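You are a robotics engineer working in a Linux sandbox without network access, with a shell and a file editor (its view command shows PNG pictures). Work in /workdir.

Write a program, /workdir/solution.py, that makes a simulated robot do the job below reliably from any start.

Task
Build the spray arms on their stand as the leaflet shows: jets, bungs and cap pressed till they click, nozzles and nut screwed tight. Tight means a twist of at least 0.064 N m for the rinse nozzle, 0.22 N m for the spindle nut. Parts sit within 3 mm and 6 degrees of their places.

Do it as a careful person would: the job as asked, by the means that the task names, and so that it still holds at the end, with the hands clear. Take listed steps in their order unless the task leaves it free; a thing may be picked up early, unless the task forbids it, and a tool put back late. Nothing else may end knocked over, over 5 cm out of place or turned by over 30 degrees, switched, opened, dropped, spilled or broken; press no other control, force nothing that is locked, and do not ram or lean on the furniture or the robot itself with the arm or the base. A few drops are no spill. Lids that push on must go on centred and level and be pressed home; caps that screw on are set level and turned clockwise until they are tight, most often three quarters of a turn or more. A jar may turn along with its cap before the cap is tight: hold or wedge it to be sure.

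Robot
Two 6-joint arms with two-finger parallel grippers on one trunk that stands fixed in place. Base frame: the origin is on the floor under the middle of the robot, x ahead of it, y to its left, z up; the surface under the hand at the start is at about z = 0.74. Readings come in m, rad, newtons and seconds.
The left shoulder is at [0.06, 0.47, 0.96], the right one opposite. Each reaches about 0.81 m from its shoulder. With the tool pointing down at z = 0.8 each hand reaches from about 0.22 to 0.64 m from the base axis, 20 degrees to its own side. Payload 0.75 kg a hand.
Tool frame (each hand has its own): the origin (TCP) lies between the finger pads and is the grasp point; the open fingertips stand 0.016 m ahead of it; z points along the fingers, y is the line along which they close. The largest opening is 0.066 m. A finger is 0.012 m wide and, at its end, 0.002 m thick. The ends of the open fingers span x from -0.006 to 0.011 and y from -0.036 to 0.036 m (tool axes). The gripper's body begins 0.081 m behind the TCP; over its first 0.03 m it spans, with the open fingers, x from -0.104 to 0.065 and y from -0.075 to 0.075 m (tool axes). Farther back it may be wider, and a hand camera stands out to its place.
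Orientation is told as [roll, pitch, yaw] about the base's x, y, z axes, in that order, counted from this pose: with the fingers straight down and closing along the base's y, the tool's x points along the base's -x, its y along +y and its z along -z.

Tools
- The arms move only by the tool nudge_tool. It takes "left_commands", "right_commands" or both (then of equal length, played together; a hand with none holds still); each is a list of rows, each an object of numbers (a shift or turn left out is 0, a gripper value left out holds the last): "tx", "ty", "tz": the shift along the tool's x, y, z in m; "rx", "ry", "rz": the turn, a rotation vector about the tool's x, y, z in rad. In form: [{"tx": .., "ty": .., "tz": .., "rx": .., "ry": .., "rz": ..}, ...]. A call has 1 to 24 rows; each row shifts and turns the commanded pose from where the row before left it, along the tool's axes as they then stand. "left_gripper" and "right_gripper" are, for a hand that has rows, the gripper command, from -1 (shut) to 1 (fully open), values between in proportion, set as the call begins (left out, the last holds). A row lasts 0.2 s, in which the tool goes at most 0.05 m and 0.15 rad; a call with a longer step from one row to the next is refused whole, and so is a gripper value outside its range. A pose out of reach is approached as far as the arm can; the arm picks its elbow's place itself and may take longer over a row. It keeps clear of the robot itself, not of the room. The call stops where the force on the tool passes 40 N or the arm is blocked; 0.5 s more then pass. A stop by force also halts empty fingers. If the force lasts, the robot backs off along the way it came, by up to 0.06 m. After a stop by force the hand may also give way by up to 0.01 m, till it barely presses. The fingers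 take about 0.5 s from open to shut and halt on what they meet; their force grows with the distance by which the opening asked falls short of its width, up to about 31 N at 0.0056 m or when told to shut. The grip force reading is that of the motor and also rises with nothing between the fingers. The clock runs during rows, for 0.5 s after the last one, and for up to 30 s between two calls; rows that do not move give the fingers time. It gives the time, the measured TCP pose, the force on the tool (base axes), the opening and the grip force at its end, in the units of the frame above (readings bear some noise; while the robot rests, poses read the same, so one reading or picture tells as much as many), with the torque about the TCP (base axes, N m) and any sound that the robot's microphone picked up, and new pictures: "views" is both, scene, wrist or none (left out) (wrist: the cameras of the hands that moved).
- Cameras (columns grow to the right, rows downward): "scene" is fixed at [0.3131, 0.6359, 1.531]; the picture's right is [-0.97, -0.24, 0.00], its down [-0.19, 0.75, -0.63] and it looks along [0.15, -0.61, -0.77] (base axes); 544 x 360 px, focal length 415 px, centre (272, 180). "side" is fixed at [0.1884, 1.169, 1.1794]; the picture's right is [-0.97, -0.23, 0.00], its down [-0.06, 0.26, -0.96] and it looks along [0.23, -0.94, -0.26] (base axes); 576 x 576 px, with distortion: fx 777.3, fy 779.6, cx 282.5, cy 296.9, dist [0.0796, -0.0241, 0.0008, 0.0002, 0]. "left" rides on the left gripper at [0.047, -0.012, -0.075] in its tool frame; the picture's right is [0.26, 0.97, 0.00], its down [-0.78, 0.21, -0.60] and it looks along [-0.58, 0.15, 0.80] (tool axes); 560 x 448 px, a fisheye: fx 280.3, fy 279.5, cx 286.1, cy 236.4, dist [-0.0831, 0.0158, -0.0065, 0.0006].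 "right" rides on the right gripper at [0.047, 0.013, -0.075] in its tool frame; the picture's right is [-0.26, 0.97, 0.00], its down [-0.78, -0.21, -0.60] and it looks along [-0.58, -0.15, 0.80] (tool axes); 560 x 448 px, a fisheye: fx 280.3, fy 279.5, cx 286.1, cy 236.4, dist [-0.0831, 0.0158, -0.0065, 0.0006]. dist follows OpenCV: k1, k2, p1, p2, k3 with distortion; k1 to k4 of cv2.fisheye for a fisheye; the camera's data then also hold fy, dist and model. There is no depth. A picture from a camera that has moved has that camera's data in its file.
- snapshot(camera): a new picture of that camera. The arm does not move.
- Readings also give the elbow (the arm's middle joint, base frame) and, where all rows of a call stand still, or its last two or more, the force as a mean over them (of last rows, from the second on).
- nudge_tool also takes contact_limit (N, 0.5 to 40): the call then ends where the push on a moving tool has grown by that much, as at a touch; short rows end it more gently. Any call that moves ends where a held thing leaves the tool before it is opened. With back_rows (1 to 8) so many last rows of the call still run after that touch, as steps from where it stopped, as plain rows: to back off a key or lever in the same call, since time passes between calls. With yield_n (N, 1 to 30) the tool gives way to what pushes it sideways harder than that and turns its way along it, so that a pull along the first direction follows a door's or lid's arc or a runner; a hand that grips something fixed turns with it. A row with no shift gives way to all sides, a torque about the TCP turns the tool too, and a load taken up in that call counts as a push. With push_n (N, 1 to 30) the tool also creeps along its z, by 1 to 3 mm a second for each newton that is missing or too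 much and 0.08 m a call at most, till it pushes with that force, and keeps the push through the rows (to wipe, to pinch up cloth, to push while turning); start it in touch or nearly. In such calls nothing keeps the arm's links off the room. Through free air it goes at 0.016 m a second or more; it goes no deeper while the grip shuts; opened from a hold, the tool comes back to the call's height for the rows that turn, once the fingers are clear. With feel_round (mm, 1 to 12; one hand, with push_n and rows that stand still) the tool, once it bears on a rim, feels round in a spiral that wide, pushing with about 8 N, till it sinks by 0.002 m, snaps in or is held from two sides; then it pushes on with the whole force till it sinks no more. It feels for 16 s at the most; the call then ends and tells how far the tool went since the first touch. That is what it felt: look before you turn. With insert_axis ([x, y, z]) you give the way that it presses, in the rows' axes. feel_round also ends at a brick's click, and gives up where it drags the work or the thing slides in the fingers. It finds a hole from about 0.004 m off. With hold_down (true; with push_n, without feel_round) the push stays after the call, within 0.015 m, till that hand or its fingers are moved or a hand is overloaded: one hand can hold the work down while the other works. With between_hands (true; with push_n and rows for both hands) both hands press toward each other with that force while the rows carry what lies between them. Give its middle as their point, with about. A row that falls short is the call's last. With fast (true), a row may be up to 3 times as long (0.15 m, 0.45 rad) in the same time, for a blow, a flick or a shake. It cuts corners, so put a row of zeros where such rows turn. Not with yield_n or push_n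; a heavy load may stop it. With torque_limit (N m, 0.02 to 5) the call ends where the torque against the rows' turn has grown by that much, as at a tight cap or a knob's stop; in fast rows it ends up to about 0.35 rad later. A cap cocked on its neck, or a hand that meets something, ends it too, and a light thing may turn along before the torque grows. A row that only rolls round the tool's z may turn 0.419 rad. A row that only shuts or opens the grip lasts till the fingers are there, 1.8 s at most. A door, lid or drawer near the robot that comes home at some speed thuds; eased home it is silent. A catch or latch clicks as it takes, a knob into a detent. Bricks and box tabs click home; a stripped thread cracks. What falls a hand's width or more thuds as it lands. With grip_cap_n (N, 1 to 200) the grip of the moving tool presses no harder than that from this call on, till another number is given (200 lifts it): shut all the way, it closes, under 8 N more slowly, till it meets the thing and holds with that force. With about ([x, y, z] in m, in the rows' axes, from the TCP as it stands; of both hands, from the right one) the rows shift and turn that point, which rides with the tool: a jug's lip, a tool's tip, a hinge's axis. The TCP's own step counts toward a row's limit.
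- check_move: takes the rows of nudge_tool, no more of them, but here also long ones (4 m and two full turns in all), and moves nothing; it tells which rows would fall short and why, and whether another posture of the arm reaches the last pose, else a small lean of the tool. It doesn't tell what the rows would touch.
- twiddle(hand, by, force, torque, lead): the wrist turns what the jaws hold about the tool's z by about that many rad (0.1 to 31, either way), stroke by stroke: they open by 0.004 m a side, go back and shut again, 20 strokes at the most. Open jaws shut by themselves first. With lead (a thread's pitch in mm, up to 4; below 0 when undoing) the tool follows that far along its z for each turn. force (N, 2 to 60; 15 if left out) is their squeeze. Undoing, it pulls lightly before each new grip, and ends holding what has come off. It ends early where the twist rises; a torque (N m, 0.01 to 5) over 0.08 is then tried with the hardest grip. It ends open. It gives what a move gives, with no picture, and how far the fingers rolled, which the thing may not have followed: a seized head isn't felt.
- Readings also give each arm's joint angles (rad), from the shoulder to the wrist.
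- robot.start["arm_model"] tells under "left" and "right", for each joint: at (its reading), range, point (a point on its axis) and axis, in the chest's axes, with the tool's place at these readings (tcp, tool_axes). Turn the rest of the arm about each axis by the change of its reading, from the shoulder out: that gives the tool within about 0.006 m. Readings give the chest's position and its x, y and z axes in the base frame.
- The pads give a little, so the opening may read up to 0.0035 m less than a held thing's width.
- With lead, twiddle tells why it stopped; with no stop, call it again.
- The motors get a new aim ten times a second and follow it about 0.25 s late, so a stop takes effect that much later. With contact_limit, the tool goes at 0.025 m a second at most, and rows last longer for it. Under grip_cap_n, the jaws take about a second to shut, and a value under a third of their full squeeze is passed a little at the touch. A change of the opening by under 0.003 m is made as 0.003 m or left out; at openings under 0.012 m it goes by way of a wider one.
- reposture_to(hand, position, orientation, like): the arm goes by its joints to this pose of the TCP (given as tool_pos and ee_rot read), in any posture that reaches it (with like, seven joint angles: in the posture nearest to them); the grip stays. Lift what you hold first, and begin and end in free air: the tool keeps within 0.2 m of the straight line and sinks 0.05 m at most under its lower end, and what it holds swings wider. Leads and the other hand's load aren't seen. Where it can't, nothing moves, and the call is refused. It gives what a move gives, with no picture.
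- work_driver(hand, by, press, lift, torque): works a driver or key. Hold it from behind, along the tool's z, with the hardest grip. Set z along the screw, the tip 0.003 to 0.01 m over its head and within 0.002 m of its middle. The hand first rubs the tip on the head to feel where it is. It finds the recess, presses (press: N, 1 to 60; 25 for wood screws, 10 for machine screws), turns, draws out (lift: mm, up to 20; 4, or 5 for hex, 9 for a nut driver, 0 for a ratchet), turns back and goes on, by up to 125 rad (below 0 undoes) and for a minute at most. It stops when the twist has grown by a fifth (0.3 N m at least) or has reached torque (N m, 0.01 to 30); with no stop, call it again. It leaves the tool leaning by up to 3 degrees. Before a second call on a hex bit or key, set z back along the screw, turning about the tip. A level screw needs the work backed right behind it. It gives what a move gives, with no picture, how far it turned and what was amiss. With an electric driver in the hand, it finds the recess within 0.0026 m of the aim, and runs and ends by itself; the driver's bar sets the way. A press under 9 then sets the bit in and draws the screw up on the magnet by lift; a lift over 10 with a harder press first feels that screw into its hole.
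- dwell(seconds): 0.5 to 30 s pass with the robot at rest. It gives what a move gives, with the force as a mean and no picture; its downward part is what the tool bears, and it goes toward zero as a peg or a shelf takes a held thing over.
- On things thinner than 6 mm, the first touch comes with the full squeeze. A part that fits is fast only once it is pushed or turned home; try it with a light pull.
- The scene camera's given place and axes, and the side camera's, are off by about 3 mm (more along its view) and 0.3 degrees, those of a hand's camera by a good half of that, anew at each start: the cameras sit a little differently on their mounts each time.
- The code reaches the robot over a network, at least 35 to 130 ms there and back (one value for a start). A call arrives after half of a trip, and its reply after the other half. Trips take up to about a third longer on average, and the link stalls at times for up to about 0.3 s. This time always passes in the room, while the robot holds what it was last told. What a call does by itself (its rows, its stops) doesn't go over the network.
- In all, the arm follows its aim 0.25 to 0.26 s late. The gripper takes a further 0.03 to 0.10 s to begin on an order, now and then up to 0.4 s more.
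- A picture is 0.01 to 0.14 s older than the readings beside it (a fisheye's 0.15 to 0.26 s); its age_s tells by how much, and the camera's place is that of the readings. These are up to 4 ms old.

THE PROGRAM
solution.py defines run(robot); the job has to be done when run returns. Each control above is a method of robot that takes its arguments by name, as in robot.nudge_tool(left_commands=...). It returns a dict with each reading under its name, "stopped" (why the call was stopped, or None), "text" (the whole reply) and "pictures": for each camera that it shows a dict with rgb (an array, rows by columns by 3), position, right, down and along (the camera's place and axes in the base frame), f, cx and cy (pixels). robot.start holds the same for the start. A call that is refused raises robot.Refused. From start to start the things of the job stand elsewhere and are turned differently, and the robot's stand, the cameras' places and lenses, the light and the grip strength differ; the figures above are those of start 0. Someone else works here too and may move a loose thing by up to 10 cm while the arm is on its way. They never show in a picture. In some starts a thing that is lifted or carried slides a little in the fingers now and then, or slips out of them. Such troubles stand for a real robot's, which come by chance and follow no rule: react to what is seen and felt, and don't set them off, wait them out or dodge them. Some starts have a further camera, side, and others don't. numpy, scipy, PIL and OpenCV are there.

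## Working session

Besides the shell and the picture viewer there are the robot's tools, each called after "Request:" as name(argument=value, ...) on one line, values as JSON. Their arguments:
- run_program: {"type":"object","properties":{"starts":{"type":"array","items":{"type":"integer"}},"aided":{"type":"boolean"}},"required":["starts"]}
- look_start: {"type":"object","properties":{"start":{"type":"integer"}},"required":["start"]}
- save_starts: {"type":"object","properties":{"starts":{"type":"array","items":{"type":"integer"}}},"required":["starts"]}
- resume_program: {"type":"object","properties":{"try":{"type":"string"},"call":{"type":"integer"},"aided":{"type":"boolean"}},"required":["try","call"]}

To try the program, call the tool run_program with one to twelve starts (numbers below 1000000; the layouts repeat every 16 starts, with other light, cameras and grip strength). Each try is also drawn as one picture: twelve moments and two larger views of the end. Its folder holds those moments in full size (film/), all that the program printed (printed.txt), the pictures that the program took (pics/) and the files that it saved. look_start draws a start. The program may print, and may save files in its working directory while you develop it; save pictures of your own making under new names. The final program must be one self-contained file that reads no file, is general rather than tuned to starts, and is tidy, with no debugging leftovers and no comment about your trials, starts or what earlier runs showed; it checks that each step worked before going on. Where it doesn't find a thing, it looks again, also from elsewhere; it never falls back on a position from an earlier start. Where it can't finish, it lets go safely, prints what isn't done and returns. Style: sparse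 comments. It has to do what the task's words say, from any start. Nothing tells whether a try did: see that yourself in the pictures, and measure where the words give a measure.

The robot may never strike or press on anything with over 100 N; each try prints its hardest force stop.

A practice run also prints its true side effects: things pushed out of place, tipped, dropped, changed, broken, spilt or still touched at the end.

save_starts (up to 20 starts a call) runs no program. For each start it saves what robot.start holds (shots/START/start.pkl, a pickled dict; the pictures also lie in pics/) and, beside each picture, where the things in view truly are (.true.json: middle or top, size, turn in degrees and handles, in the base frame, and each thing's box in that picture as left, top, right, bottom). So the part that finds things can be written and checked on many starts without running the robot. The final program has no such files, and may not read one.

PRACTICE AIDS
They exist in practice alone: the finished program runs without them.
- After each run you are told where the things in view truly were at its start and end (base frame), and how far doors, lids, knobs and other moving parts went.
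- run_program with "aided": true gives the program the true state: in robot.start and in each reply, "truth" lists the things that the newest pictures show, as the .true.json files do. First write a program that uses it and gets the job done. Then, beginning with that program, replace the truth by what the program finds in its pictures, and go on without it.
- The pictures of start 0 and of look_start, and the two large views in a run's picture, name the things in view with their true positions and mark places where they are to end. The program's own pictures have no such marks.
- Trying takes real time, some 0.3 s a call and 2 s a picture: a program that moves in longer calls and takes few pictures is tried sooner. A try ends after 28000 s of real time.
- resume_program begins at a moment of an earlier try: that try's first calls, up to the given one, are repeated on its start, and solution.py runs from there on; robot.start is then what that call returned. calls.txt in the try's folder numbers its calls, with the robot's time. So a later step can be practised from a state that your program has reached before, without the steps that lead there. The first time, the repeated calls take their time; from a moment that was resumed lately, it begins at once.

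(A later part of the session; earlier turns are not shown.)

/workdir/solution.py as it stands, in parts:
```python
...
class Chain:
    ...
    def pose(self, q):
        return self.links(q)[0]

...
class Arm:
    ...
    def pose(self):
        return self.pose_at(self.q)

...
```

```bash
cd /workdir && for s in 0 4 10; do grep -B3 -A3 "feel_down" runs/026_start$s/log.txt | grep -v "fit#" | cut -c1-160; done; echo; grep -h -A2 "insert . goal \(ring\|wide\|narrow\|spacer\)" runs/026_start*/log.txt | grep -v "^--" | cut -c1-120; grep -n "text\|!!" runs/026_start0/log.txt | cut -c1-200 | head -30
```

```text
  insert L goal jet x-72 z10 [281,-62,781 y8 t0] False  @108 276s
    settle [ 1.8 -0.7  3.3] -> [-2.6  0.6 -0.8] 4
    feel_down   @115 282s
      heard None stopped stopped in row 2 (left hand): it sank and bears again, or is held from two sides; the commanded pose is now the measured one @116
    -> True [-0.  -1.7 -1.4] [281,-64,809 y-71 t9] w13.6 g34 F[-0. -1.  1.]
  lead [-0.  -0.1 -0.6] w13.6 g33 F[ 1. -4. 12.]
--
  insert L goal bung x136 z10 [488,-31,781 y8 t0] True  @285 574s
    settle [0.3 0.  0.6] -> [0.3 0.  0.6] 0
    feel_down   @287 576s
    -> True [ 3.1 -4.6  1.9] [491,-36,813 y-41 t22] w20.4 g32 F[-3.  6. -1.]
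  lead [ 0.5 -0.1 -1.6] w20.4 g32 F[ 2. -4. 13.]
  lead [-0.9  0.6 -2. ] w20.4 g32 F[ 2. -0. 17.]
  insert L goal wide arm x0 z32 [487,-26,771 y87 t0] False  @75 202s
    settle [-0.9 -0.6  0.5] -> [-0.5 -0.   1.4] 1
    feel_down   @79 208s
      heard None stopped stopped in row 2 (left hand): it sank and bears again, or is held from two sides; the commanded pose is now the measured one @80
    -> True [-1.1  0.4 -1.3] [486,-24,790 y-93 t32] w32.0 g32 F[-4.  3. -1.]
  grip 41.5 w41.8 g0 F[-1.  0. -1.]
--
  insert L goal jet x40 z10 [489,14,781 y87 t0] True  @132 312s
    settle [-0.3 -0.2  1.4] -> [-0.3 -0.2  1.4] 0
    feel_down   @134 315s
      heard None stopped stopped in row 2 (left hand): it sank and bears again, or is held from two sides; the commanded pose is now the measured one @135
    -> True [-1.  -1.1  1.5] [491,12,809 y-43 t16] w13.9 g20 F[-4.  3.  0.]
  lead [-0.5  0.3 -0.9] w13.9 g21 F[-2.  1.  9.]
--
  insert L goal jet x-40 z10 [482,-68,781 y86 t0] True  @184 405s
    settle [ 0.2  0.5 -1.1] -> [ 0.2  0.5 -1.1] 0
    feel_down   @186 408s
    -> False [ 0.8 -1.3 18.7] [473,-64,820 y-193 t-46] w13.6 g20 F[ 4. -6. -3.]
  insert L goal jet x-40 z10 [482,-67,780 y86 t0] True  @190 429s
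    settle [-1.2  0.8 -1. ] -> [ 0.4 -0.1  1. ] 1
    feel_down   @193 432s
      heard None stopped stopped in row 2 (left hand): it sank and bears again, or is held from two sides; the commanded pose is now the measured one @194
    -> True [-1.1 -0.7  1.6] [471,-65,801 y-193 t-50] w13.9 g21 F[-2.  4.  0.]
  lead [-0.   0.  -0.3] w13.9 g21 F[ 1. -2. 13.]
--
  insert L goal bung x136 z10 [493,110,780 y87 t0] False  @253 570s
    settle [ 0.2  0.1 -0.5] -> [ 0.2  0.1 -0.5] 0
    feel_down   @256 574s
      heard snap stopped stopped in row 2 (left hand): it sank and bears again, or is held from two sides; the commanded pose is now the measured one @257
    -> True [-0.4 -1.8 -2.5] [495,107,806 y-82 t2] w20.4 g30 F[ 0. -0.  3.]
  lead [ 0.1 -0.2  0.6] w20.4 g32 F[-2.  1.  5.]
--
  insert R goal cap x0 z111 [487,-26,850 y87 t0] True  @796 1510s
    settle [-0.2 -0.9 -2.3] -> [-1.3 -1.  -1.1] 4
    feel_down   @802 1516s
      heard None stopped stopped in row 2 (right hand): it sank and bears again, or is held from two sides; the commanded pose is now the measured one @803
    feel_down   @805 1526s
      heard None stopped stopped in row 2 (right hand): it sank and bears again, or is held from two sides; the commanded pose is now the measured one @806
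    -> True [ 3.3 -2.  -3.8] [489,-23,866 y46 t18] w16.0 g12 F[3. 3. 1.]
  lead [-0.1 -0.4  0. ] w16.0 g12 F[1. 1. 4.]

  insert R goal ring x0 z24 [343,-3,762 y-101 t0] False  @60 177s
    settle [0.2 1.8 3.5] -> [-0.6 -0.  -1. ] 2
    -> True [ 0.8 -0.5 -1.2] [337,-1,778 y-210 t-16] w30.4 g30 F[-2. -4.  5.]
  insert L goal wide arm x0 z32 [343,-2,772 y-101 t0] False  @80 214s
    settle [ 1.   1.2 -3.1] -> [-0.1 -1.   1.3] 2
    -> True [ 1.1 -0.3 -0.9] [342,-2,790 y-101 t0] w31.9 g31 F[-0.  0.  2.]
  insert R goal ring x0 z24 [487,-25,763 y87 t0] False  @60 170s
    settle [0.3 0.1 0.6] -> [0.3 0.1 0.6] 0
    -> True [ 0.6 -0.3 -0.3] [486,-27,781 y67 t21] w30.3 g32 F[0. 1. 3.]
  insert L goal wide arm x0 z32 [487,-26,771 y87 t0] False  @75 202s
    settle [-0.9 -0.6  0.5] -> [-0.5 -0.   1.4] 1
    feel_down   @79 208s
  insert R goal spacer x0 z50 [487,-25,790 y87 t0] False  @303 675s
    settle [ 1.4 -0.2  2.4] -> [-0.  -0.4  0.7] 1
    -> True [-0.3 -0.2 -1.2] [487,-25,810 y57 t15] w20.7 g32 F[-1. -2. 10.]
  insert R goal narrow arm x0 z70 [486,-25,809 y-183 t0] False  @320 708s
    settle [-0.5 -0.7  1.2] -> [-0.5 -0.7  1.2] 0
    -> True [ 0.9 -0.6 -0.2] [479,-24,825 y-183 t-15] w19.7 g32 F[-2. -2.  3.]
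  insert R goal ring x0 z84 [487,-26,823 y87 t0] False  @623 1249s
    settle [ 0.2 -1.9 -1.7] -> [-0.2  0.7  0.9] 4
    -> True [ 0.8 -0.4  1.1] [487,-25,843 y29 t17] w30.3 g31 F[1. 1. 1.]
  insert R goal ring x0 z24 [354,-53,763 y9 t0] False  @49 160s
    settle [-1.3 -0.5  0.3] -> [-0.6  0.2  0.9] 1
    -> True [0.8 0.5 0.8] [348,-49,779 y-212 t-18] w30.3 g32 F[-4. -3.  9.]
  insert L goal wide arm x0 z32 [352,-52,771 y9 t0] False  @69 199s
    settle [-0.7  2.  -5. ] -> [-0.4 -2.1  3.3] 4
    -> True [ 0.2 -0.8 -0.1] [346,-54,791 y-171 t-15] w32.0 g33 F[-2.  2.  1.]
17:    !! Trouble the right arm was stopped: stopped in row 3 (right hand): the arm was blocked; the commanded pose is now the measured one
150:  text left hand out of reach, approached as far as the arm can: row 12 (row 12: the arm would meet the robot's body; short by 0.005 m and 0.0 rad)
154:    text left hand out of reach, approached as far as the arm can: row 1 (row 1: the arm would meet the robot's body; short by 0.009 m and 0.017 rad)
155:    text left hand out of reach, approached as far as the arm can: row 1 (row 1: the arm would meet the robot's body; short by 0.01 m and 0.017 rad)
156:    text left hand out of reach, approached as far as the arm can: row 1 (row 1: the arm would meet the robot's body; short by 0.009 m and 0.017 rad)
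157:    text left hand out of reach, approached as far as the arm can: row 1 (row 1: the arm would meet the robot's body; short by 0.01 m and 0.017 rad)
159:    text left hand out of reach, approached as far as the arm can: row 1 (row 1: the arm would meet the robot's body; short by 0.009 m and 0.017 rad)
164:    !! Refused row 1 steps farther than a row can; nothing moved
167:    text left hand out of reach, approached as far as the arm can: row 18 (row 18: the arm would meet the robot's body; short by 0.003 m and 0.0 rad)
169:    text left hand out of reach, approached as far as the arm can: row 5 (row 5: the arm would meet the robot's body; short by 0.006 m and 0.0 rad)
170:    text left hand out of reach, approached as far as the arm can: row 1 (row 1: the arm would meet the robot's body; short by 0.038 m and 0.07 rad)
171:    text left hand out of reach, approached as far as the arm can: row 1 (row 1: the arm would meet the robot's body; short by 0.039 m and 0.07 rad)
181:  !! Refused row 1 steps farther than a row can; nothing moved
192:  text left hand out of reach, approached as far as the arm can: row 5 (row 5: the arm would meet the robot's body; short by 0.022 m and 0.0 rad)
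196:    text left hand out of reach, approached as far as the arm can: row 10 (row 10: the arm would meet the robot's body; short by 0.003 m and 0.0 rad)
197:    text left hand out of reach, approached as far as the arm can: row 1 (row 1: the arm would meet the robot's body; short by 0.04 m and 0.052 rad)
198:    text left hand out of reach, approached as far as the arm can: row 1 (row 1: the arm would meet the robot's body; short by 0.038 m and 0.052 rad)
199:    text left hand out of reach, approached as far as the arm can: row 1 (row 1: the arm would meet the robot's body; short by 0.04 m and 0.052 rad)
200:    text left hand out of reach, approached as far as the arm can: row 1 (row 1: the arm would meet the robot's body; short by 0.04 m and 0.052 rad)
202:    text left hand out of reach, approached as far as the arm can: row 1 (row 1: the arm would meet the robot's body; short by 0.023 m and 0.035 rad)
207:    text left hand out of reach, approached as far as the arm can: row 6 (row 6: the arm is stretched; short by 0.008 m and 0.0 rad)
208:    !! Refused row 1 steps farther than a row can; nothing moved
219:  text left hand out of reach, approached as far as the arm can: row 6 (row 6: the arm would meet the robot's body; short by 0.002 m and 0.07 rad)
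221:  text left hand out of reach, approached as far as the arm can: row 7 (row 7: the arm would meet the robot's body; short by 0.008 m and 0.017 rad)
222:  !! Refused row 1 steps farther than a row can; nothing moved
227:  text left hand out of reach, approached as far as the arm can: row 4 (row 4: the arm would meet the robot's body; short by 0.003 m and 0.07 rad)
229:  text left hand out of reach, approached as far as the arm can: row 6 (row 6: the arm would meet the robot's body; short by 0.006 m and 0.0 rad)
230:  !! Refused row 1 steps farther than a row can; nothing moved
235:  text left hand out of reach, approached as far as the arm can: row 2 (row 2: the arm would meet the robot's body; short by 0.005 m and 0.035 rad)
237:  text left hand out of reach, approached as far as the arm can: row 6 (row 6: the arm would meet the robot's body; short by 0.006 m and 0.0 rad)
```

```bash
cd /workdir && cat src/c_eye.py src/h_look.py
```

```text
FINGER = [np.array(piece) * MM for piece in (
    [(8.4, 0, 15.7), (-1.6, 0, 15.7), (8.4, 2.2, 15.7), (-1.6, 2.2, 15.7), (-26.5, 7, -54), (-26.5, 24, -54),
     (18.5, 5.4, -36), (17.5, 22.5, -31), (19, 6, -62), (19, 24, -62)],
    [(x, y, z) for y in (5.5, 24.5) for x, z in ((18, -35), (23, -39.5), (25.5, -45), (25, -52), (20, -58), (20, -85),
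                                                   (-25, -85), (-25, -60))])]


class Eye:
    """A picture and its camera, whose pose is T. room tells each pixel's distance from what the camera can't see."""

    def __init__(self, picture, T):
        self.rgb, self.T = picture["rgb"], T
        self.k = picture["dist"] if picture.get("model") == "fisheye" else None
        self.f = np.array([picture["f"], picture.get("fy", picture["f"])])
        self.c = np.array([picture["cx"], picture["cy"]])
        self.size = np.array(self.rgb.shape[1::-1])
        tone = cv2.GaussianBlur(255 * ((self.rgb.astype(np.float32) + 6) / 261) ** 0.7, (0, 0), 0.6)
        self.tone = np.round(tone).astype(np.uint8)
        self.distances = None
        self.mask([])

    def mask(self, solids):
        """Shuts out the picture's rim and convex solids, given by their corners in the camera's frame."""
        seen = np.full(self.rgb.shape[:2], self.k is None, np.uint8)
        cv2.circle(seen, np.round(self.c).astype(int).tolist(), int(0.985 * self.f[0]), 1, -1)
        seen[:2], seen[-2:], seen[:, :2], seen[:, -2:] = 0, 0, 0, 0
        t = np.linspace(0, 1, 12, endpoint=False)[None, :, None]
        for C in solids:
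            C = C / np.maximum(C[:, 2:], 2 * MM) * (1, 1, 0) + EZ
            hull = unit(C[cv2.convexHull(C[:, :2].astype(np.float32), returnPoints=False)[:, 0]])
            outline = (hull[:, None] * (1 - t) + np.roll(hull, -1, 0)[:, None] * t).reshape(-1, 3)
            cv2.fillPoly(seen, [np.round(self.pixels(outline)).astype(np.int32)], 0)
        self.room = np.minimum(cv2.distanceTransform(seen, cv2.DIST_L2, 3), 255).astype(np.uint8)

    def pixels(self, C):
        if self.k is None:
            return C[..., :2] / np.maximum(C[..., 2:], MM) * self.f + self.c
        r = np.hypot(C[..., 0], C[..., 1]) + 1e-12
        t = np.arctan2(r, C[..., 2])
        return C[..., :2] * (t * self.stretch(np.minimum(t, 1.5)) / r)[..., None] * self.f + self.c

    def stretch(self, t):
        t2, k = t * t, self.k
        return 1 + t2 * (k[0] + t2 * (k[1] + t2 * (k[2] + t2 * k[3])))

    def project(self, P):
        return self.pixels(apply(inv(self.T), np.atleast_2d(P)))

    def rays(self, uv):
        d = (np.atleast_2d(uv) - self.c) / self.f
        r = np.hypot(d[:, 0], d[:, 1]) + 1e-12
        t = np.arctan(r)
        for _ in range(0 if self.k is None else 8):
            t = r / self.stretch(np.minimum(t, 1.5))
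        return np.c_[d * (np.sin(t) / r)[:, None], np.cos(t)]

    def on_level(self, uv, z):
        d = self.rays(uv) @ self.T[:3, :3].T
        return self.T[:3, 3] + d * ((z - self.T[2, 3]) / np.minimum(d[:, 2], -1e-3))[:, None]

    @staticmethod
    def sample(image, uv):
        uv = np.asarray(uv, np.float32)
        found = cv2.remap(image, uv.reshape(len(uv), -1, 2), None, cv2.INTER_LINEAR)
        return found.reshape(uv.shape[:-1] + image.shape[2:]).astype(np.float32)

    def clear(self, uv, margin=3.0):
        return self.sample(self.room, uv) > margin if len(uv) else np.zeros(0, bool)

    def edge_distances(self):
        """For eight edge directions, each pixel's distance in tenths from the nearest such edge."""
        if self.distances is None:
            smooth = cv2.GaussianBlur(self.tone.astype(np.float32), (0, 0), 0.8)
            gx, gy = cv2.Sobel(smooth, cv2.CV_32F, 1, 0), cv2.Sobel(smooth, cv2.CV_32F, 0, 1)
            best = (gx * gx + gy * gy).argmax(2)[..., None]
            gx, gy = (np.take_along_axis(g, best, 2)[..., 0] for g in (gx, gy))
            edge = cv2.Canny(gx.astype(np.int16), gy.astype(np.int16), 22, 48, L2gradient=True) > 0
            edge &= self.room > 2
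            angle = np.arctan2(gy, gx)
            self.distances = np.zeros((8,) + edge.shape, np.uint8)
            for k in range(8):
                free = np.ones(edge.shape, np.uint8)
                free[edge] = np.abs(wrap(angle[edge] - k * np.pi / 8, np.pi)) > 0.3
                self.distances[k] = np.minimum(10 * cv2.distanceTransform(free, cv2.DIST_L2, 3), 255)
        return self.distances

    def crossings(self, uv, normal, reach):
        """Offsets along the normals at which the colour changes most, and how strongly."""
        s = np.arange(-reach - 1, reach + 1.01, 0.5)
        line = uv[:, None] + normal[:, None] * s[None, :, None]
        side = (normal[:, ::-1] * (-1, 1))[:, None]
        profile = sum(self.sample(self.tone, line + k * side) for k in (-1, 0, 1)) / 3
        g = norm(profile[:, 2:] - profile[:, :-2], axis=2)
        a, b, c = g[:, :-2], g[:, 1:-1], g[:, 2:]
        peak = np.where((b >= a) & (b > c) & (self.sample(self.room, line[:, 2:-2]) > 1.5), b, 0)
        top = np.argsort(-peak, 1)[:, :3]
        offset = s[2:-2] + 0.25 * (a - c) / np.minimum(a - 2 * b + c, -1e-6)
        return np.take_along_axis(offset, top, 1), np.take_along_axis(peak, top, 1)


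class Sight:
    """The visible edges of a shape in a picture; pose(x) is the shape's pose in the camera's frame."""

    def __init__(self, eye, shape, pose, covers=lambda x: ()):
        self.eye, self.shape, self.pose, self.covers = eye, shape, pose, covers

    def select(self, x):
        T = self.pose(x)
        origin = inv(T)[:3, 3]
        P, D, W = self.shape.edges(origin)
        C = apply(T, P)
        uv = self.eye.pixels(C)
        keep = self.eye.clear(uv) & (C[:, 2] > 5 * MM)
        keep[keep] = ~self.shape.hides(origin, P[keep])
        for shape, U in self.covers(x):
            U = inv(U)
            keep[keep] = ~shape.hides(U[:3, 3], apply(U, C[keep]), 0.6 * MM)
        t = self.eye.pixels(apply(T, P + 1e-4 * D)) - uv
        keep &= norm(t, axis=1) * norm(C, axis=1) > 0.15 * 1e-4 * self.eye.f[0]
        self.P, self.weight, self.normal = P[keep], W[keep], unit(t[keep])[:, ::-1] * (1, -1)
        return len(self.P)

    def pixels(self, x):
        return self.eye.pixels(apply(self.pose(x), self.P))

    def slopes(self, x, steps):
        uv = self.pixels(x)
        return uv, np.stack([(self.pixels(x + d) - uv) / norm(d) for d in np.diag(steps)], 2)


class Fit:
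    """Lays the edges of shapes on pictures. The unknowns x start at zero and have the given spread."""

    def __init__(self, sights, spread):
        self.sights = sights
        self.prior = np.diag(np.square(spread)) if np.ndim(spread) == 1 else spread
        self.steps = np.full(len(self.prior), 1e-5)
        self.x = np.zeros(len(self.prior))
        self.cov, self.share, self.count, self.rms = self.prior, 0.0, 0, np.inf

    def search(self, rounds=2, tries=2500):
        """Rough search over the whole spread."""
        rng = np.random.default_rng(0)
        information = np.linalg.inv(self.prior)
        root = np.linalg.cholesky(self.prior)
        for k in range(rounds):
            terms = []
            for s in self.sights:
                if s.select(self.x):
                    pick = rng.permutation(len(s.P))[:160]
                    uv, J = s.slopes(self.x, self.steps)
                    bins = np.round(np.arctan2(s.normal[:, 1], s.normal[:, 0]) * 8 / np.pi).astype(int) % 8
                    terms.append((s.eye, uv[pick], J[pick].astype(np.float32), bins[pick],
                                  s.weight[pick] * len(s.P) / len(pick)))
            if not terms:
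                return self
            total = sum(t[4].sum() for t in terms)
            X = self.x + rng.standard_normal((tries, len(self.x))) @ root.T * (1.0 if k == 0 else 0.35)
            X[0] = self.x
            for cap in (9, 6, 4, 3, 2.5):
                cost = 0.0015 * np.einsum("ij,jk,ik->i", X, information, X)
                for eye, uv, J, bins, weight in terms:
                    at = uv[:, :, None] + 0.5 + J @ (X - self.x).T.astype(np.float32)
                    u = np.clip(at[:, 0], 0, eye.size[0] - 1).astype(int)
                    v = np.clip(at[:, 1], 0, eye.size[1] - 1).astype(int)
                    d = np.minimum(eye.edge_distances()[bins[:, None], v, u] / (10 * cap), 1)
                    cost = cost + weight @ np.where(eye.room[v, u] > 2, d, 0.75) / total
                best = X[np.argsort(cost)[:25]]
                local = np.cov(best.T) + 0.002 * self.prior
                noise = rng.standard_normal((tries // 3, len(self.x))) @ np.linalg.cholesky(np.atleast_2d(local)).T
                X = np.vstack([best, best[rng.integers(0, 25, len(noise))] + 0.4 * noise])
            self.x = best[0]
        return self

    def refine(self, reaches=(5, 3, 2)):
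        information = np.linalg.inv(self.prior)
        for reach in reaches:
            seen = [s for s in self.sights if s.select(self.x)]
            if not seen:
                self.share, self.count = 0.0, 0
                return self
            found = []
            for s in seen:
                uv, J = s.slopes(self.x, self.steps)
                found.append((np.einsum("ij,ijk->ik", s.normal, J), s.weight, *s.eye.crossings(uv, s.normal, reach)))
            J, weight, offset, strength = (np.concatenate(part) for part in zip(*found))
            rows, step = np.arange(len(J)), np.zeros(len(self.x))
            for scale in np.geomspace(0.7 * reach, max(0.22 * reach, 0.5), 5):
                miss = offset - (J @ step)[:, None]
                pick = (np.minimum(strength, 60) / (1 + (miss / scale) ** 2)).argmax(1)
                r, g = miss[rows, pick], strength[rows, pick]
                w = weight * np.clip((g - 3) / 12, 0, 1) / (1 + (r / scale) ** 2) ** 2 / max(scale, 0.8) ** 2
                H = J.T @ (J * w[:, None]) + information
                step = step + np.linalg.solve(H, J.T @ (w * r) - information @ (self.x + step))
            self.x = self.x + step
            hit = (np.abs(r) < 1.0) & (g > 5)
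            self.cov, self.count = np.linalg.inv(H), int(hit.sum())
            self.share = float(weight @ hit / weight.sum())
            self.rms = float(np.sqrt(np.mean(r[hit] ** 2))) if hit.any() else np.inf
            self.hits = np.split(hit, np.cumsum([len(s.P) for s in seen])[:-1])
            for s, h in zip(seen, self.hits):
                s.hit = h
        return self


def sheet(xs, ys, z):
    return np.stack(np.meshgrid(xs, ys, [z], indexing="ij"), -1)[:, :, 0]


def peaks(score, size, count):
    found = np.argwhere(score == ndimage.maximum_filter(score, size))
    return [tuple(p) for p in found[np.argsort(-score[tuple(found.T)])[:count]]]


def plate_places(eyes, kind, count, cell=4 * MM):
    """Likely poses of a flat oblong that shows more of its tint than what lies round it."""
    P = sheet(np.arange(0.2, 0.9, cell), np.arange(-0.7, 0.7, cell), TABLE + kind.height + 2 * MM)
    slope, views = 0, 1e-6
    for eye in eyes:
        uv = eye.project(P)
        colour = cv2.GaussianBlur(np.log(eye.sample(eye.rgb, uv) + 8) @ np.float32(kind.colour), (0, 0), 1.0)
        seen = cv2.erode((eye.sample(eye.room, uv) > 1).astype(np.uint8), np.ones((3, 3)))[..., None]
        g = np.stack(np.gradient(colour), -1) * seen
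        slope, views = slope + g / (norm(g, axis=2, keepdims=True) + 0.015), views + seen
    slope = cv2.GaussianBlur((slope / views).astype(np.float32), (0, 0), 1.2)
    half = kind.length / 2, kind.width / 2
    best, turned = np.zeros(P.shape[:2]), np.zeros(P.shape[:2])
    for yaw in np.arange(0, np.pi / (2 if half[0] == half[1] else 1), 3 * DEG):
        score = np.zeros(P.shape[:2], np.float32)
        for k in range(4):
            out, side = along(yaw + k * np.pi / 2)[:2], along(yaw + (k + 1) * np.pi / 2)[:2]
            inward = slope @ np.float32(-out / 40)
            for s in np.linspace(-0.85, 0.85, 10):
                offset = out * half[k % 2] + s * side * half[1 - k % 2]
                score += np.roll(inward, np.round(-offset / cell).astype(int), (0, 1))
        turned[score > best] = yaw
        best = np.maximum(best, score)
    return [flat(*P[p][:2], TABLE, turned[p]) for p in peaks(best, 15, count)]


def best_views(eyes, point, count):
    """The pictures that show the point, the nearest and steepest first."""
    def worth(eye):
        d = eye.T[:3, 3] - point
        room = eye.sample(eye.room, eye.project(point))[0] * norm(d) / eye.f[0]
        return min(room / (25 * MM), 1) * d[2] / (d @ d) * (apply(inv(eye.T), point)[2] > 0)
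    return [eye for eye in sorted(eyes, key=worth)[::-1][:count] if worth(eye) > 0]


def fit_in(eyes, kind, T, spread, tries=2500):
    """Fits a thing's pose to several pictures, each of which may be off a little."""
    def pose(x):
        return moved(T @ kind.middle, x) @ inv(kind.middle)

    def sight(eye, k):
        camera = inv(eye.T)
        return Sight(eye, kind.shape, lambda x: camera @ pose(x[:6] + np.r_[x[k:k + 2], 0, 0, 0, 0]))

    play = [0.7 * MM if len(eyes) > 1 else 1e-6] * 2 * len(eyes)
    fit = Fit([sight(eye, 6 + 2 * k) for k, eye in enumerate(eyes)], np.r_[spread, play]).search(tries=tries).refine()
    fit.T = pose(fit.x[:6])
    return fit


def ramp(v, low, high):
    return np.clip((v - low) * (1 / (high - low)), 0, 1)


def colour_gain(seen):
    """The gain for each colour that gives the stand's plate its usual look; seen pairs pictures with the stand in them."""
    P = np.stack(grid(*[np.linspace(-0.1, 0.1, 15)] * 2, [6 * MM]), 1)
    spots = [(eye, eye.project(apply(stand.T, P))) for eye, stand in seen]
    found = np.vstack([eye.sample(eye.rgb, uv)[eye.clear(uv)] for eye, uv in spots])
    return (np.array([130, 140, 146]) / (np.median(found, 0) + 8)).astype(np.float32)


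def likeness(colours, rgb, gain):
    """How much each pixel looks like each of the named colours, from 0 to 1."""
    r, g, b = (np.log((rgb[..., k] + 8) * gain[k]) for k in range(3))
    red, yellow, glare = r - g, g - b, ramp(rgb[..., 1], 228, 250)
    grey = ramp(r - b, 0.28, 0.16) * ramp(r - b, -0.1, -0.03) * ramp(np.abs(red), 0.2, 0.1)
    rules = {
        "blue": lambda: ramp(b - r, 0.25, 0.6) * ramp(yellow, -0.1, -0.25),
        "red": lambda: ramp(red, 0.4, 0.7),
        "brass": lambda: ramp(yellow, 0.3, 0.55) * ramp(red, -0.15, -0.05) * ramp(red, 0.6, 0.45),
        "black": lambda: (ramp(r - b, 0.42, 0.28) * ramp(r - b, -0.1, -0.03) * ramp(np.abs(red), 0.22, 0.14)
                          * ramp(g + r - b, 5.35, 5.15) * (1 - glare)),
        "grey": lambda: np.maximum(grey, glare * ramp(yellow, 0.15, 0.08)),
        "white": lambda: np.maximum(grey * ramp(g, 4.85, 5.1), glare * ramp(yellow, 0.15, 0.08)),
        "wood": lambda: np.maximum(ramp(yellow, 0.09, 0.16) * ramp(g, 4.1, 4.4), 0.8 * ramp(rgb[..., 1], 246, 252))}
    return [rules[colour]() for colour in colours]


def weights(eye, P):
    """Where a sheet of points lies in the picture, and how well it is seen there."""
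    uv, d = eye.project(P[::4, ::4]), eye.T[:3, 3] - P[::4, ::4]
    coarse = np.float32(np.dstack([uv, (0.2 * d[..., 2] / (d * d).sum(-1)) ** 2]))
    fine = cv2.warpAffine(coarse, np.eye(2, 3) * 4, P.shape[1::-1], borderMode=cv2.BORDER_REPLICATE)
    return fine[..., :2], fine[..., 2] * (eye.sample(eye.room, fine[..., :2]) > 3)


def chart(eyes, P, colours):
    """The likeness of a sheet of points to each colour, as a mean over the pictures, and how well they are seen."""
    total, weight = np.zeros((len(colours),) + P.shape[:2], np.float32), 1e-4
    for eye in eyes:
        uv, w = weights(eye, P)
        seen, weight = w > 0.003, weight + w * (w > 0.003)
        for layer, like in zip(total, likeness(colours, eye.sample(eye.rgb, uv)[seen], eye.arm.gain)):
            layer[seen] += w[seen] * like
    return total / weight, weight


def disc(radius, size):
    steps = np.arange(-size, size + 1)
    return np.clip(radius + 0.5 - np.hypot(*np.meshgrid(steps, steps)), 0, 1).astype(np.float32)


def blob_scores(like, radius):
    """How much each cell of a chart looks like the middle of a spot of this radius."""
    inner, outer = (disc(r, int(radius) + 7) for r in (0.9 * radius, radius + 6))
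    outer -= disc(radius + 2, int(radius) + 7)
    return cv2.filter2D(like, -1, inner / inner.sum() - 0.8 * outer / outer.sum())


def circle_scores(eyes, P, kind):
    """How much the sheet looks like the rim and the bore of the kind's top."""
    cell, field, weight = P[1, 0, 0] - P[0, 0, 0], 0, 0.05
    for eye in eyes:
        uv, w = weights(eye, P)
        gx, gy = np.gradient(eye.sample(eye.tone[..., 1], uv))
        field, weight = field + w * (gx + 1j * gy) ** 2 / (gx * gx + gy * gy + 60), weight + w
    steps = np.arange(-int(kind.width / cell), int(kind.width / cell) + 1) * cell
    z = steps[:, None] + 1j * steps + 1e-9
    rims = sum(np.exp(-((np.abs(z) - d / 2) / cell) ** 2) / d for d in (kind.width, kind.bore))
    kernel, field = rims / rims.sum() * (z / np.abs(z)) ** 2, field / weight
    return cv2.filter2D(field.real, -1, kernel.real) + cv2.filter2D(field.imag, -1, kernel.imag)


def postures(kind):
    """The ways in which a round part can rest: its attitude and the height of its middle."""
    ways = [(np.eye(3), kind.height / 2)]
    if not kind.bore:
        ways.append((spin(0, np.pi), kind.height / 2))
    if kind.height > 0.7 * kind.width:
        ways += [(spin(2, a) @ spin(1, np.pi / 2), kind.width / 2) for a in np.arange(0, 6.2, np.pi / 6)]
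    return ways


def silhouette(eye, kind, T, P):
    origin = apply(inv(T), eye.T[:3, 3])
    behind = 2 * apply(inv(T), P.reshape(-1, 3)) - origin
    return np.float32(kind.shape.hides(origin, np.float32(behind)).reshape(P.shape[:2]))


def identify(eyes, kind, point, floor, known=None):
    """The best fit of a loose round part near the point, over all its postures; known is its axis as last seen."""
    reach, cell = 8, 1.25 * MM
    steps = np.arange(-22 - reach, 23 + reach) * cell
    P = sheet(point[0] + steps, point[1] + steps, floor + 10 * MM)
    cues = []
    for eye in eyes:
        uv = eye.project(P)
        cues.append((likeness([kind.colour], eye.sample(eye.rgb, uv), eye.arm.gain)[0] - 0.35) * (eye.sample(eye.room, uv) > 1))

    def guess(R, height):
        T = frame((point[0], point[1], floor + height), R) @ inv(kind.middle)
        score = sum(cv2.matchTemplate(cue, silhouette(eye, kind, T, P[reach:-reach, reach:-reach]), cv2.TM_CCORR)
                    for eye, cue in zip(eyes, cues))
        shift = np.array(np.unravel_index(score.argmax(), score.shape)) - reach
        return score.max(), moved(T, np.r_[shift * cell * (not kind.bore or R[2, 2] < 0.5), 0, 0, 0, 0])

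    def fitted(T):
        lean = (0.1, 0.1, 0.2) if abs(T[2, 2]) < 0.5 else (0.06, 0.06, 0.001)
        fit = fit_in(eyes, kind, T, (3 * MM if kind.bore else 2 * MM,) * 2 + (1.3 * MM,) + lean, 600)
        fit.cover = sum((cue * silhouette(eye, kind, fit.T, P)).sum() for eye, cue in zip(eyes, cues)) / full
        fit.score = fit.share + 0.4 * np.clip(fit.cover, -0.5, 1.5) - 0.12 * (T[2, 2] < 0.5 and not kind.stem)
        fit.score += 0.06 * (known is not None and known @ fit.T[:3, 2] > 0.8)
        return fit

    guesses = sorted((guess(*posture) for posture in postures(kind)), key=lambda g: -g[0])
    standing, lying = ([T for _, T in guesses if (abs(T[2, 2]) > 0.5) == up] for up in (True, False))
    full = 1 + 0.65 * sum((silhouette(eye, kind, standing[0], P) * (cue != 0)).sum() for eye, cue in zip(eyes, cues))
    fits = [fitted(T) for T in standing + lying[:2]]
    if kind.stem:
        T, head = max(fits[2:], key=lambda fit: fit.score).T, frame(EZ * (kind.height + kind.stem) / 2)
        fits.append(fitted(T @ head @ frame(R=spin(0, np.pi)) @ inv(head)))
    return max(fits, key=lambda fit: fit.score)
```

```bash
cd /workdir && cat > ld.py <<'EOF'
import pickle,sys,importlib.util
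def load(run,n,mod=None):
    if mod is None:
        spec=importlib.util.spec_from_file_location('sol_'+run,'/workdir/runs/%s/solution.py'%run); mod=importlib.util.module_from_spec(spec); spec.loader.exec_module(mod)
    class Un(pickle.Unpickler):
        def persistent_load(s,k): return None if k=='D.robot' else eval(k,mod.__dict__)
        def find_class(s,m,name): return getattr(mod,name) if hasattr(mod,name) and m not in('numpy',) and not m.startswith('numpy') else super().find_class(m,name)
    return Un(open('/workdir/runs/%s/s%03d.pkl'%(run,n),'rb')).load()[0],mod
EOF
python3 -c "
from ld import *
import numpy as np
for n in (14,15,16,17):
    j,m=load('026_start4',n); np.set_printoptions(precision=3,suppress=True,linewidth=200)
    a=j.arms[0]; print(n,a.q,a.aim-a.q,a.bias*1e3,a.pose[:3,3]); 
    if n==15: print(a.reply['text'][:1500]); print(a.reply.keys())
"; sed -n '258,272p' runs/026_start4/calls.txt
```

```text
14 [-0.873  1.094  0.722 -0.07   1.229  0.746] [-0.004 -0.01  -0.001  0.001  0.001  0.   ] [-0.707 -3.236  3.803 -0.745 -0.582  0.383] [0.425 0.022 0.826]
15 [-1.322  1.011  0.868  0.027  1.213 -0.814] [-0.089 -0.168  0.261  0.06  -0.168 -0.088] [-1.555 -4.705  6.308  0.065 -3.341 -0.754] [ 0.205 -0.061  0.829]
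time: 539.1
left_tool_pos: [0.2016, -0.0668, 0.832]
left_ee_rot: [-0.019, -0.054, -0.515]
left_contact_force: [3.3, -7.8, -0.2]
left_ft_torque: [0.04, 0.07, 0.08]
left_grip_width: 0.066
left_grip_force: 0.0
left_joint angles: [1.321, 0.815, 0.0, 1.063, -0.026, 1.213, 0.813]
left_elbow: [0.1241, 0.2192, 1.122]
left hand out of reach, approached as far as the arm can: row 2 (row 2: the arm would meet the robot's body; short by 0.005 m and 0.0 rad)
right_tool_pos: [0.2947, -0.3658, 0.9736]
right_ee_rot: [-0.012, 0.029, -0.033]
right_contact_force: [-1.1, -0.1, -0.6]
right_ft_torque: [0.02, -0.02, 0.01]
right_grip_width: 0.0656
right_grip_force: 0.0
right_joint angles: [0.417, -0.269, 0.0, 2.15, 0.002, 1.292, 0.449]
right_elbow: [0.0399, -0.479, 1.2652]
left joints allow a turn about the tool's z of: [0.175, -0.698]
chest position: [0.0001, -0.0001, 0.96]
chest axes: [[1.0, 0.0, 0.0], [0.0, 1.0, 0.0], [0.0, 0.0, 1.0]]
dict_keys(['stopped', 'text', 'time', 'left_tool_pos', 'left_ee_rot', 'left_contact_force', 'left_ft_torque', 'left_grip_width', 'left_grip_force', 'left_joint angles', 'left_elbow', 'left hand out of reach, approached as far as the arm can', 'right_tool_pos', 'right_ee_rot', 'right_contact_force', 'right_ft_torque', 'right_grip_width', 'right_grip_force', 'right_joint angles', 'right_elbow', "left joints allow a turn about the tool's z of", 'chest position', 'chest axes', 'truth', 'pictures'])
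16 [-0.649  0.991  1.063  0.044  0.833 -0.135] [-0.003 -0.04  -0.01   0.003 -0.003 -0.005] [-2.828 -5.505  7.108  1.665 -4.941 -1.554] [0.519 0.137 0.791]
17 [-0.751  1.229  0.482 -0.153  1.281  0.915] [ 0.001 -0.004 -0.012 -0.005  0.005  0.005] [-1.935 -4.82   5.289  0.326 -3.293 -0.009] [0.491 0.035 0.822]
258 535.9 s nudge_tool
259 536.9 s nudge_tool
260 538.0 s nudge_tool
261 539.1 s nudge_tool
262 545.3 s nudge_tool
263 546.6 s nudge_tool
264 549.0 s nudge_tool
265 549.8 s nudge_tool
266 550.5 s nudge_tool
267 551.3 s reposture_to
268 552.3 s nudge_tool
269 553.5 s nudge_tool
270 555.2 s nudge_tool
271 557.1 s nudge_tool
272 557.9 s nudge_tool
```

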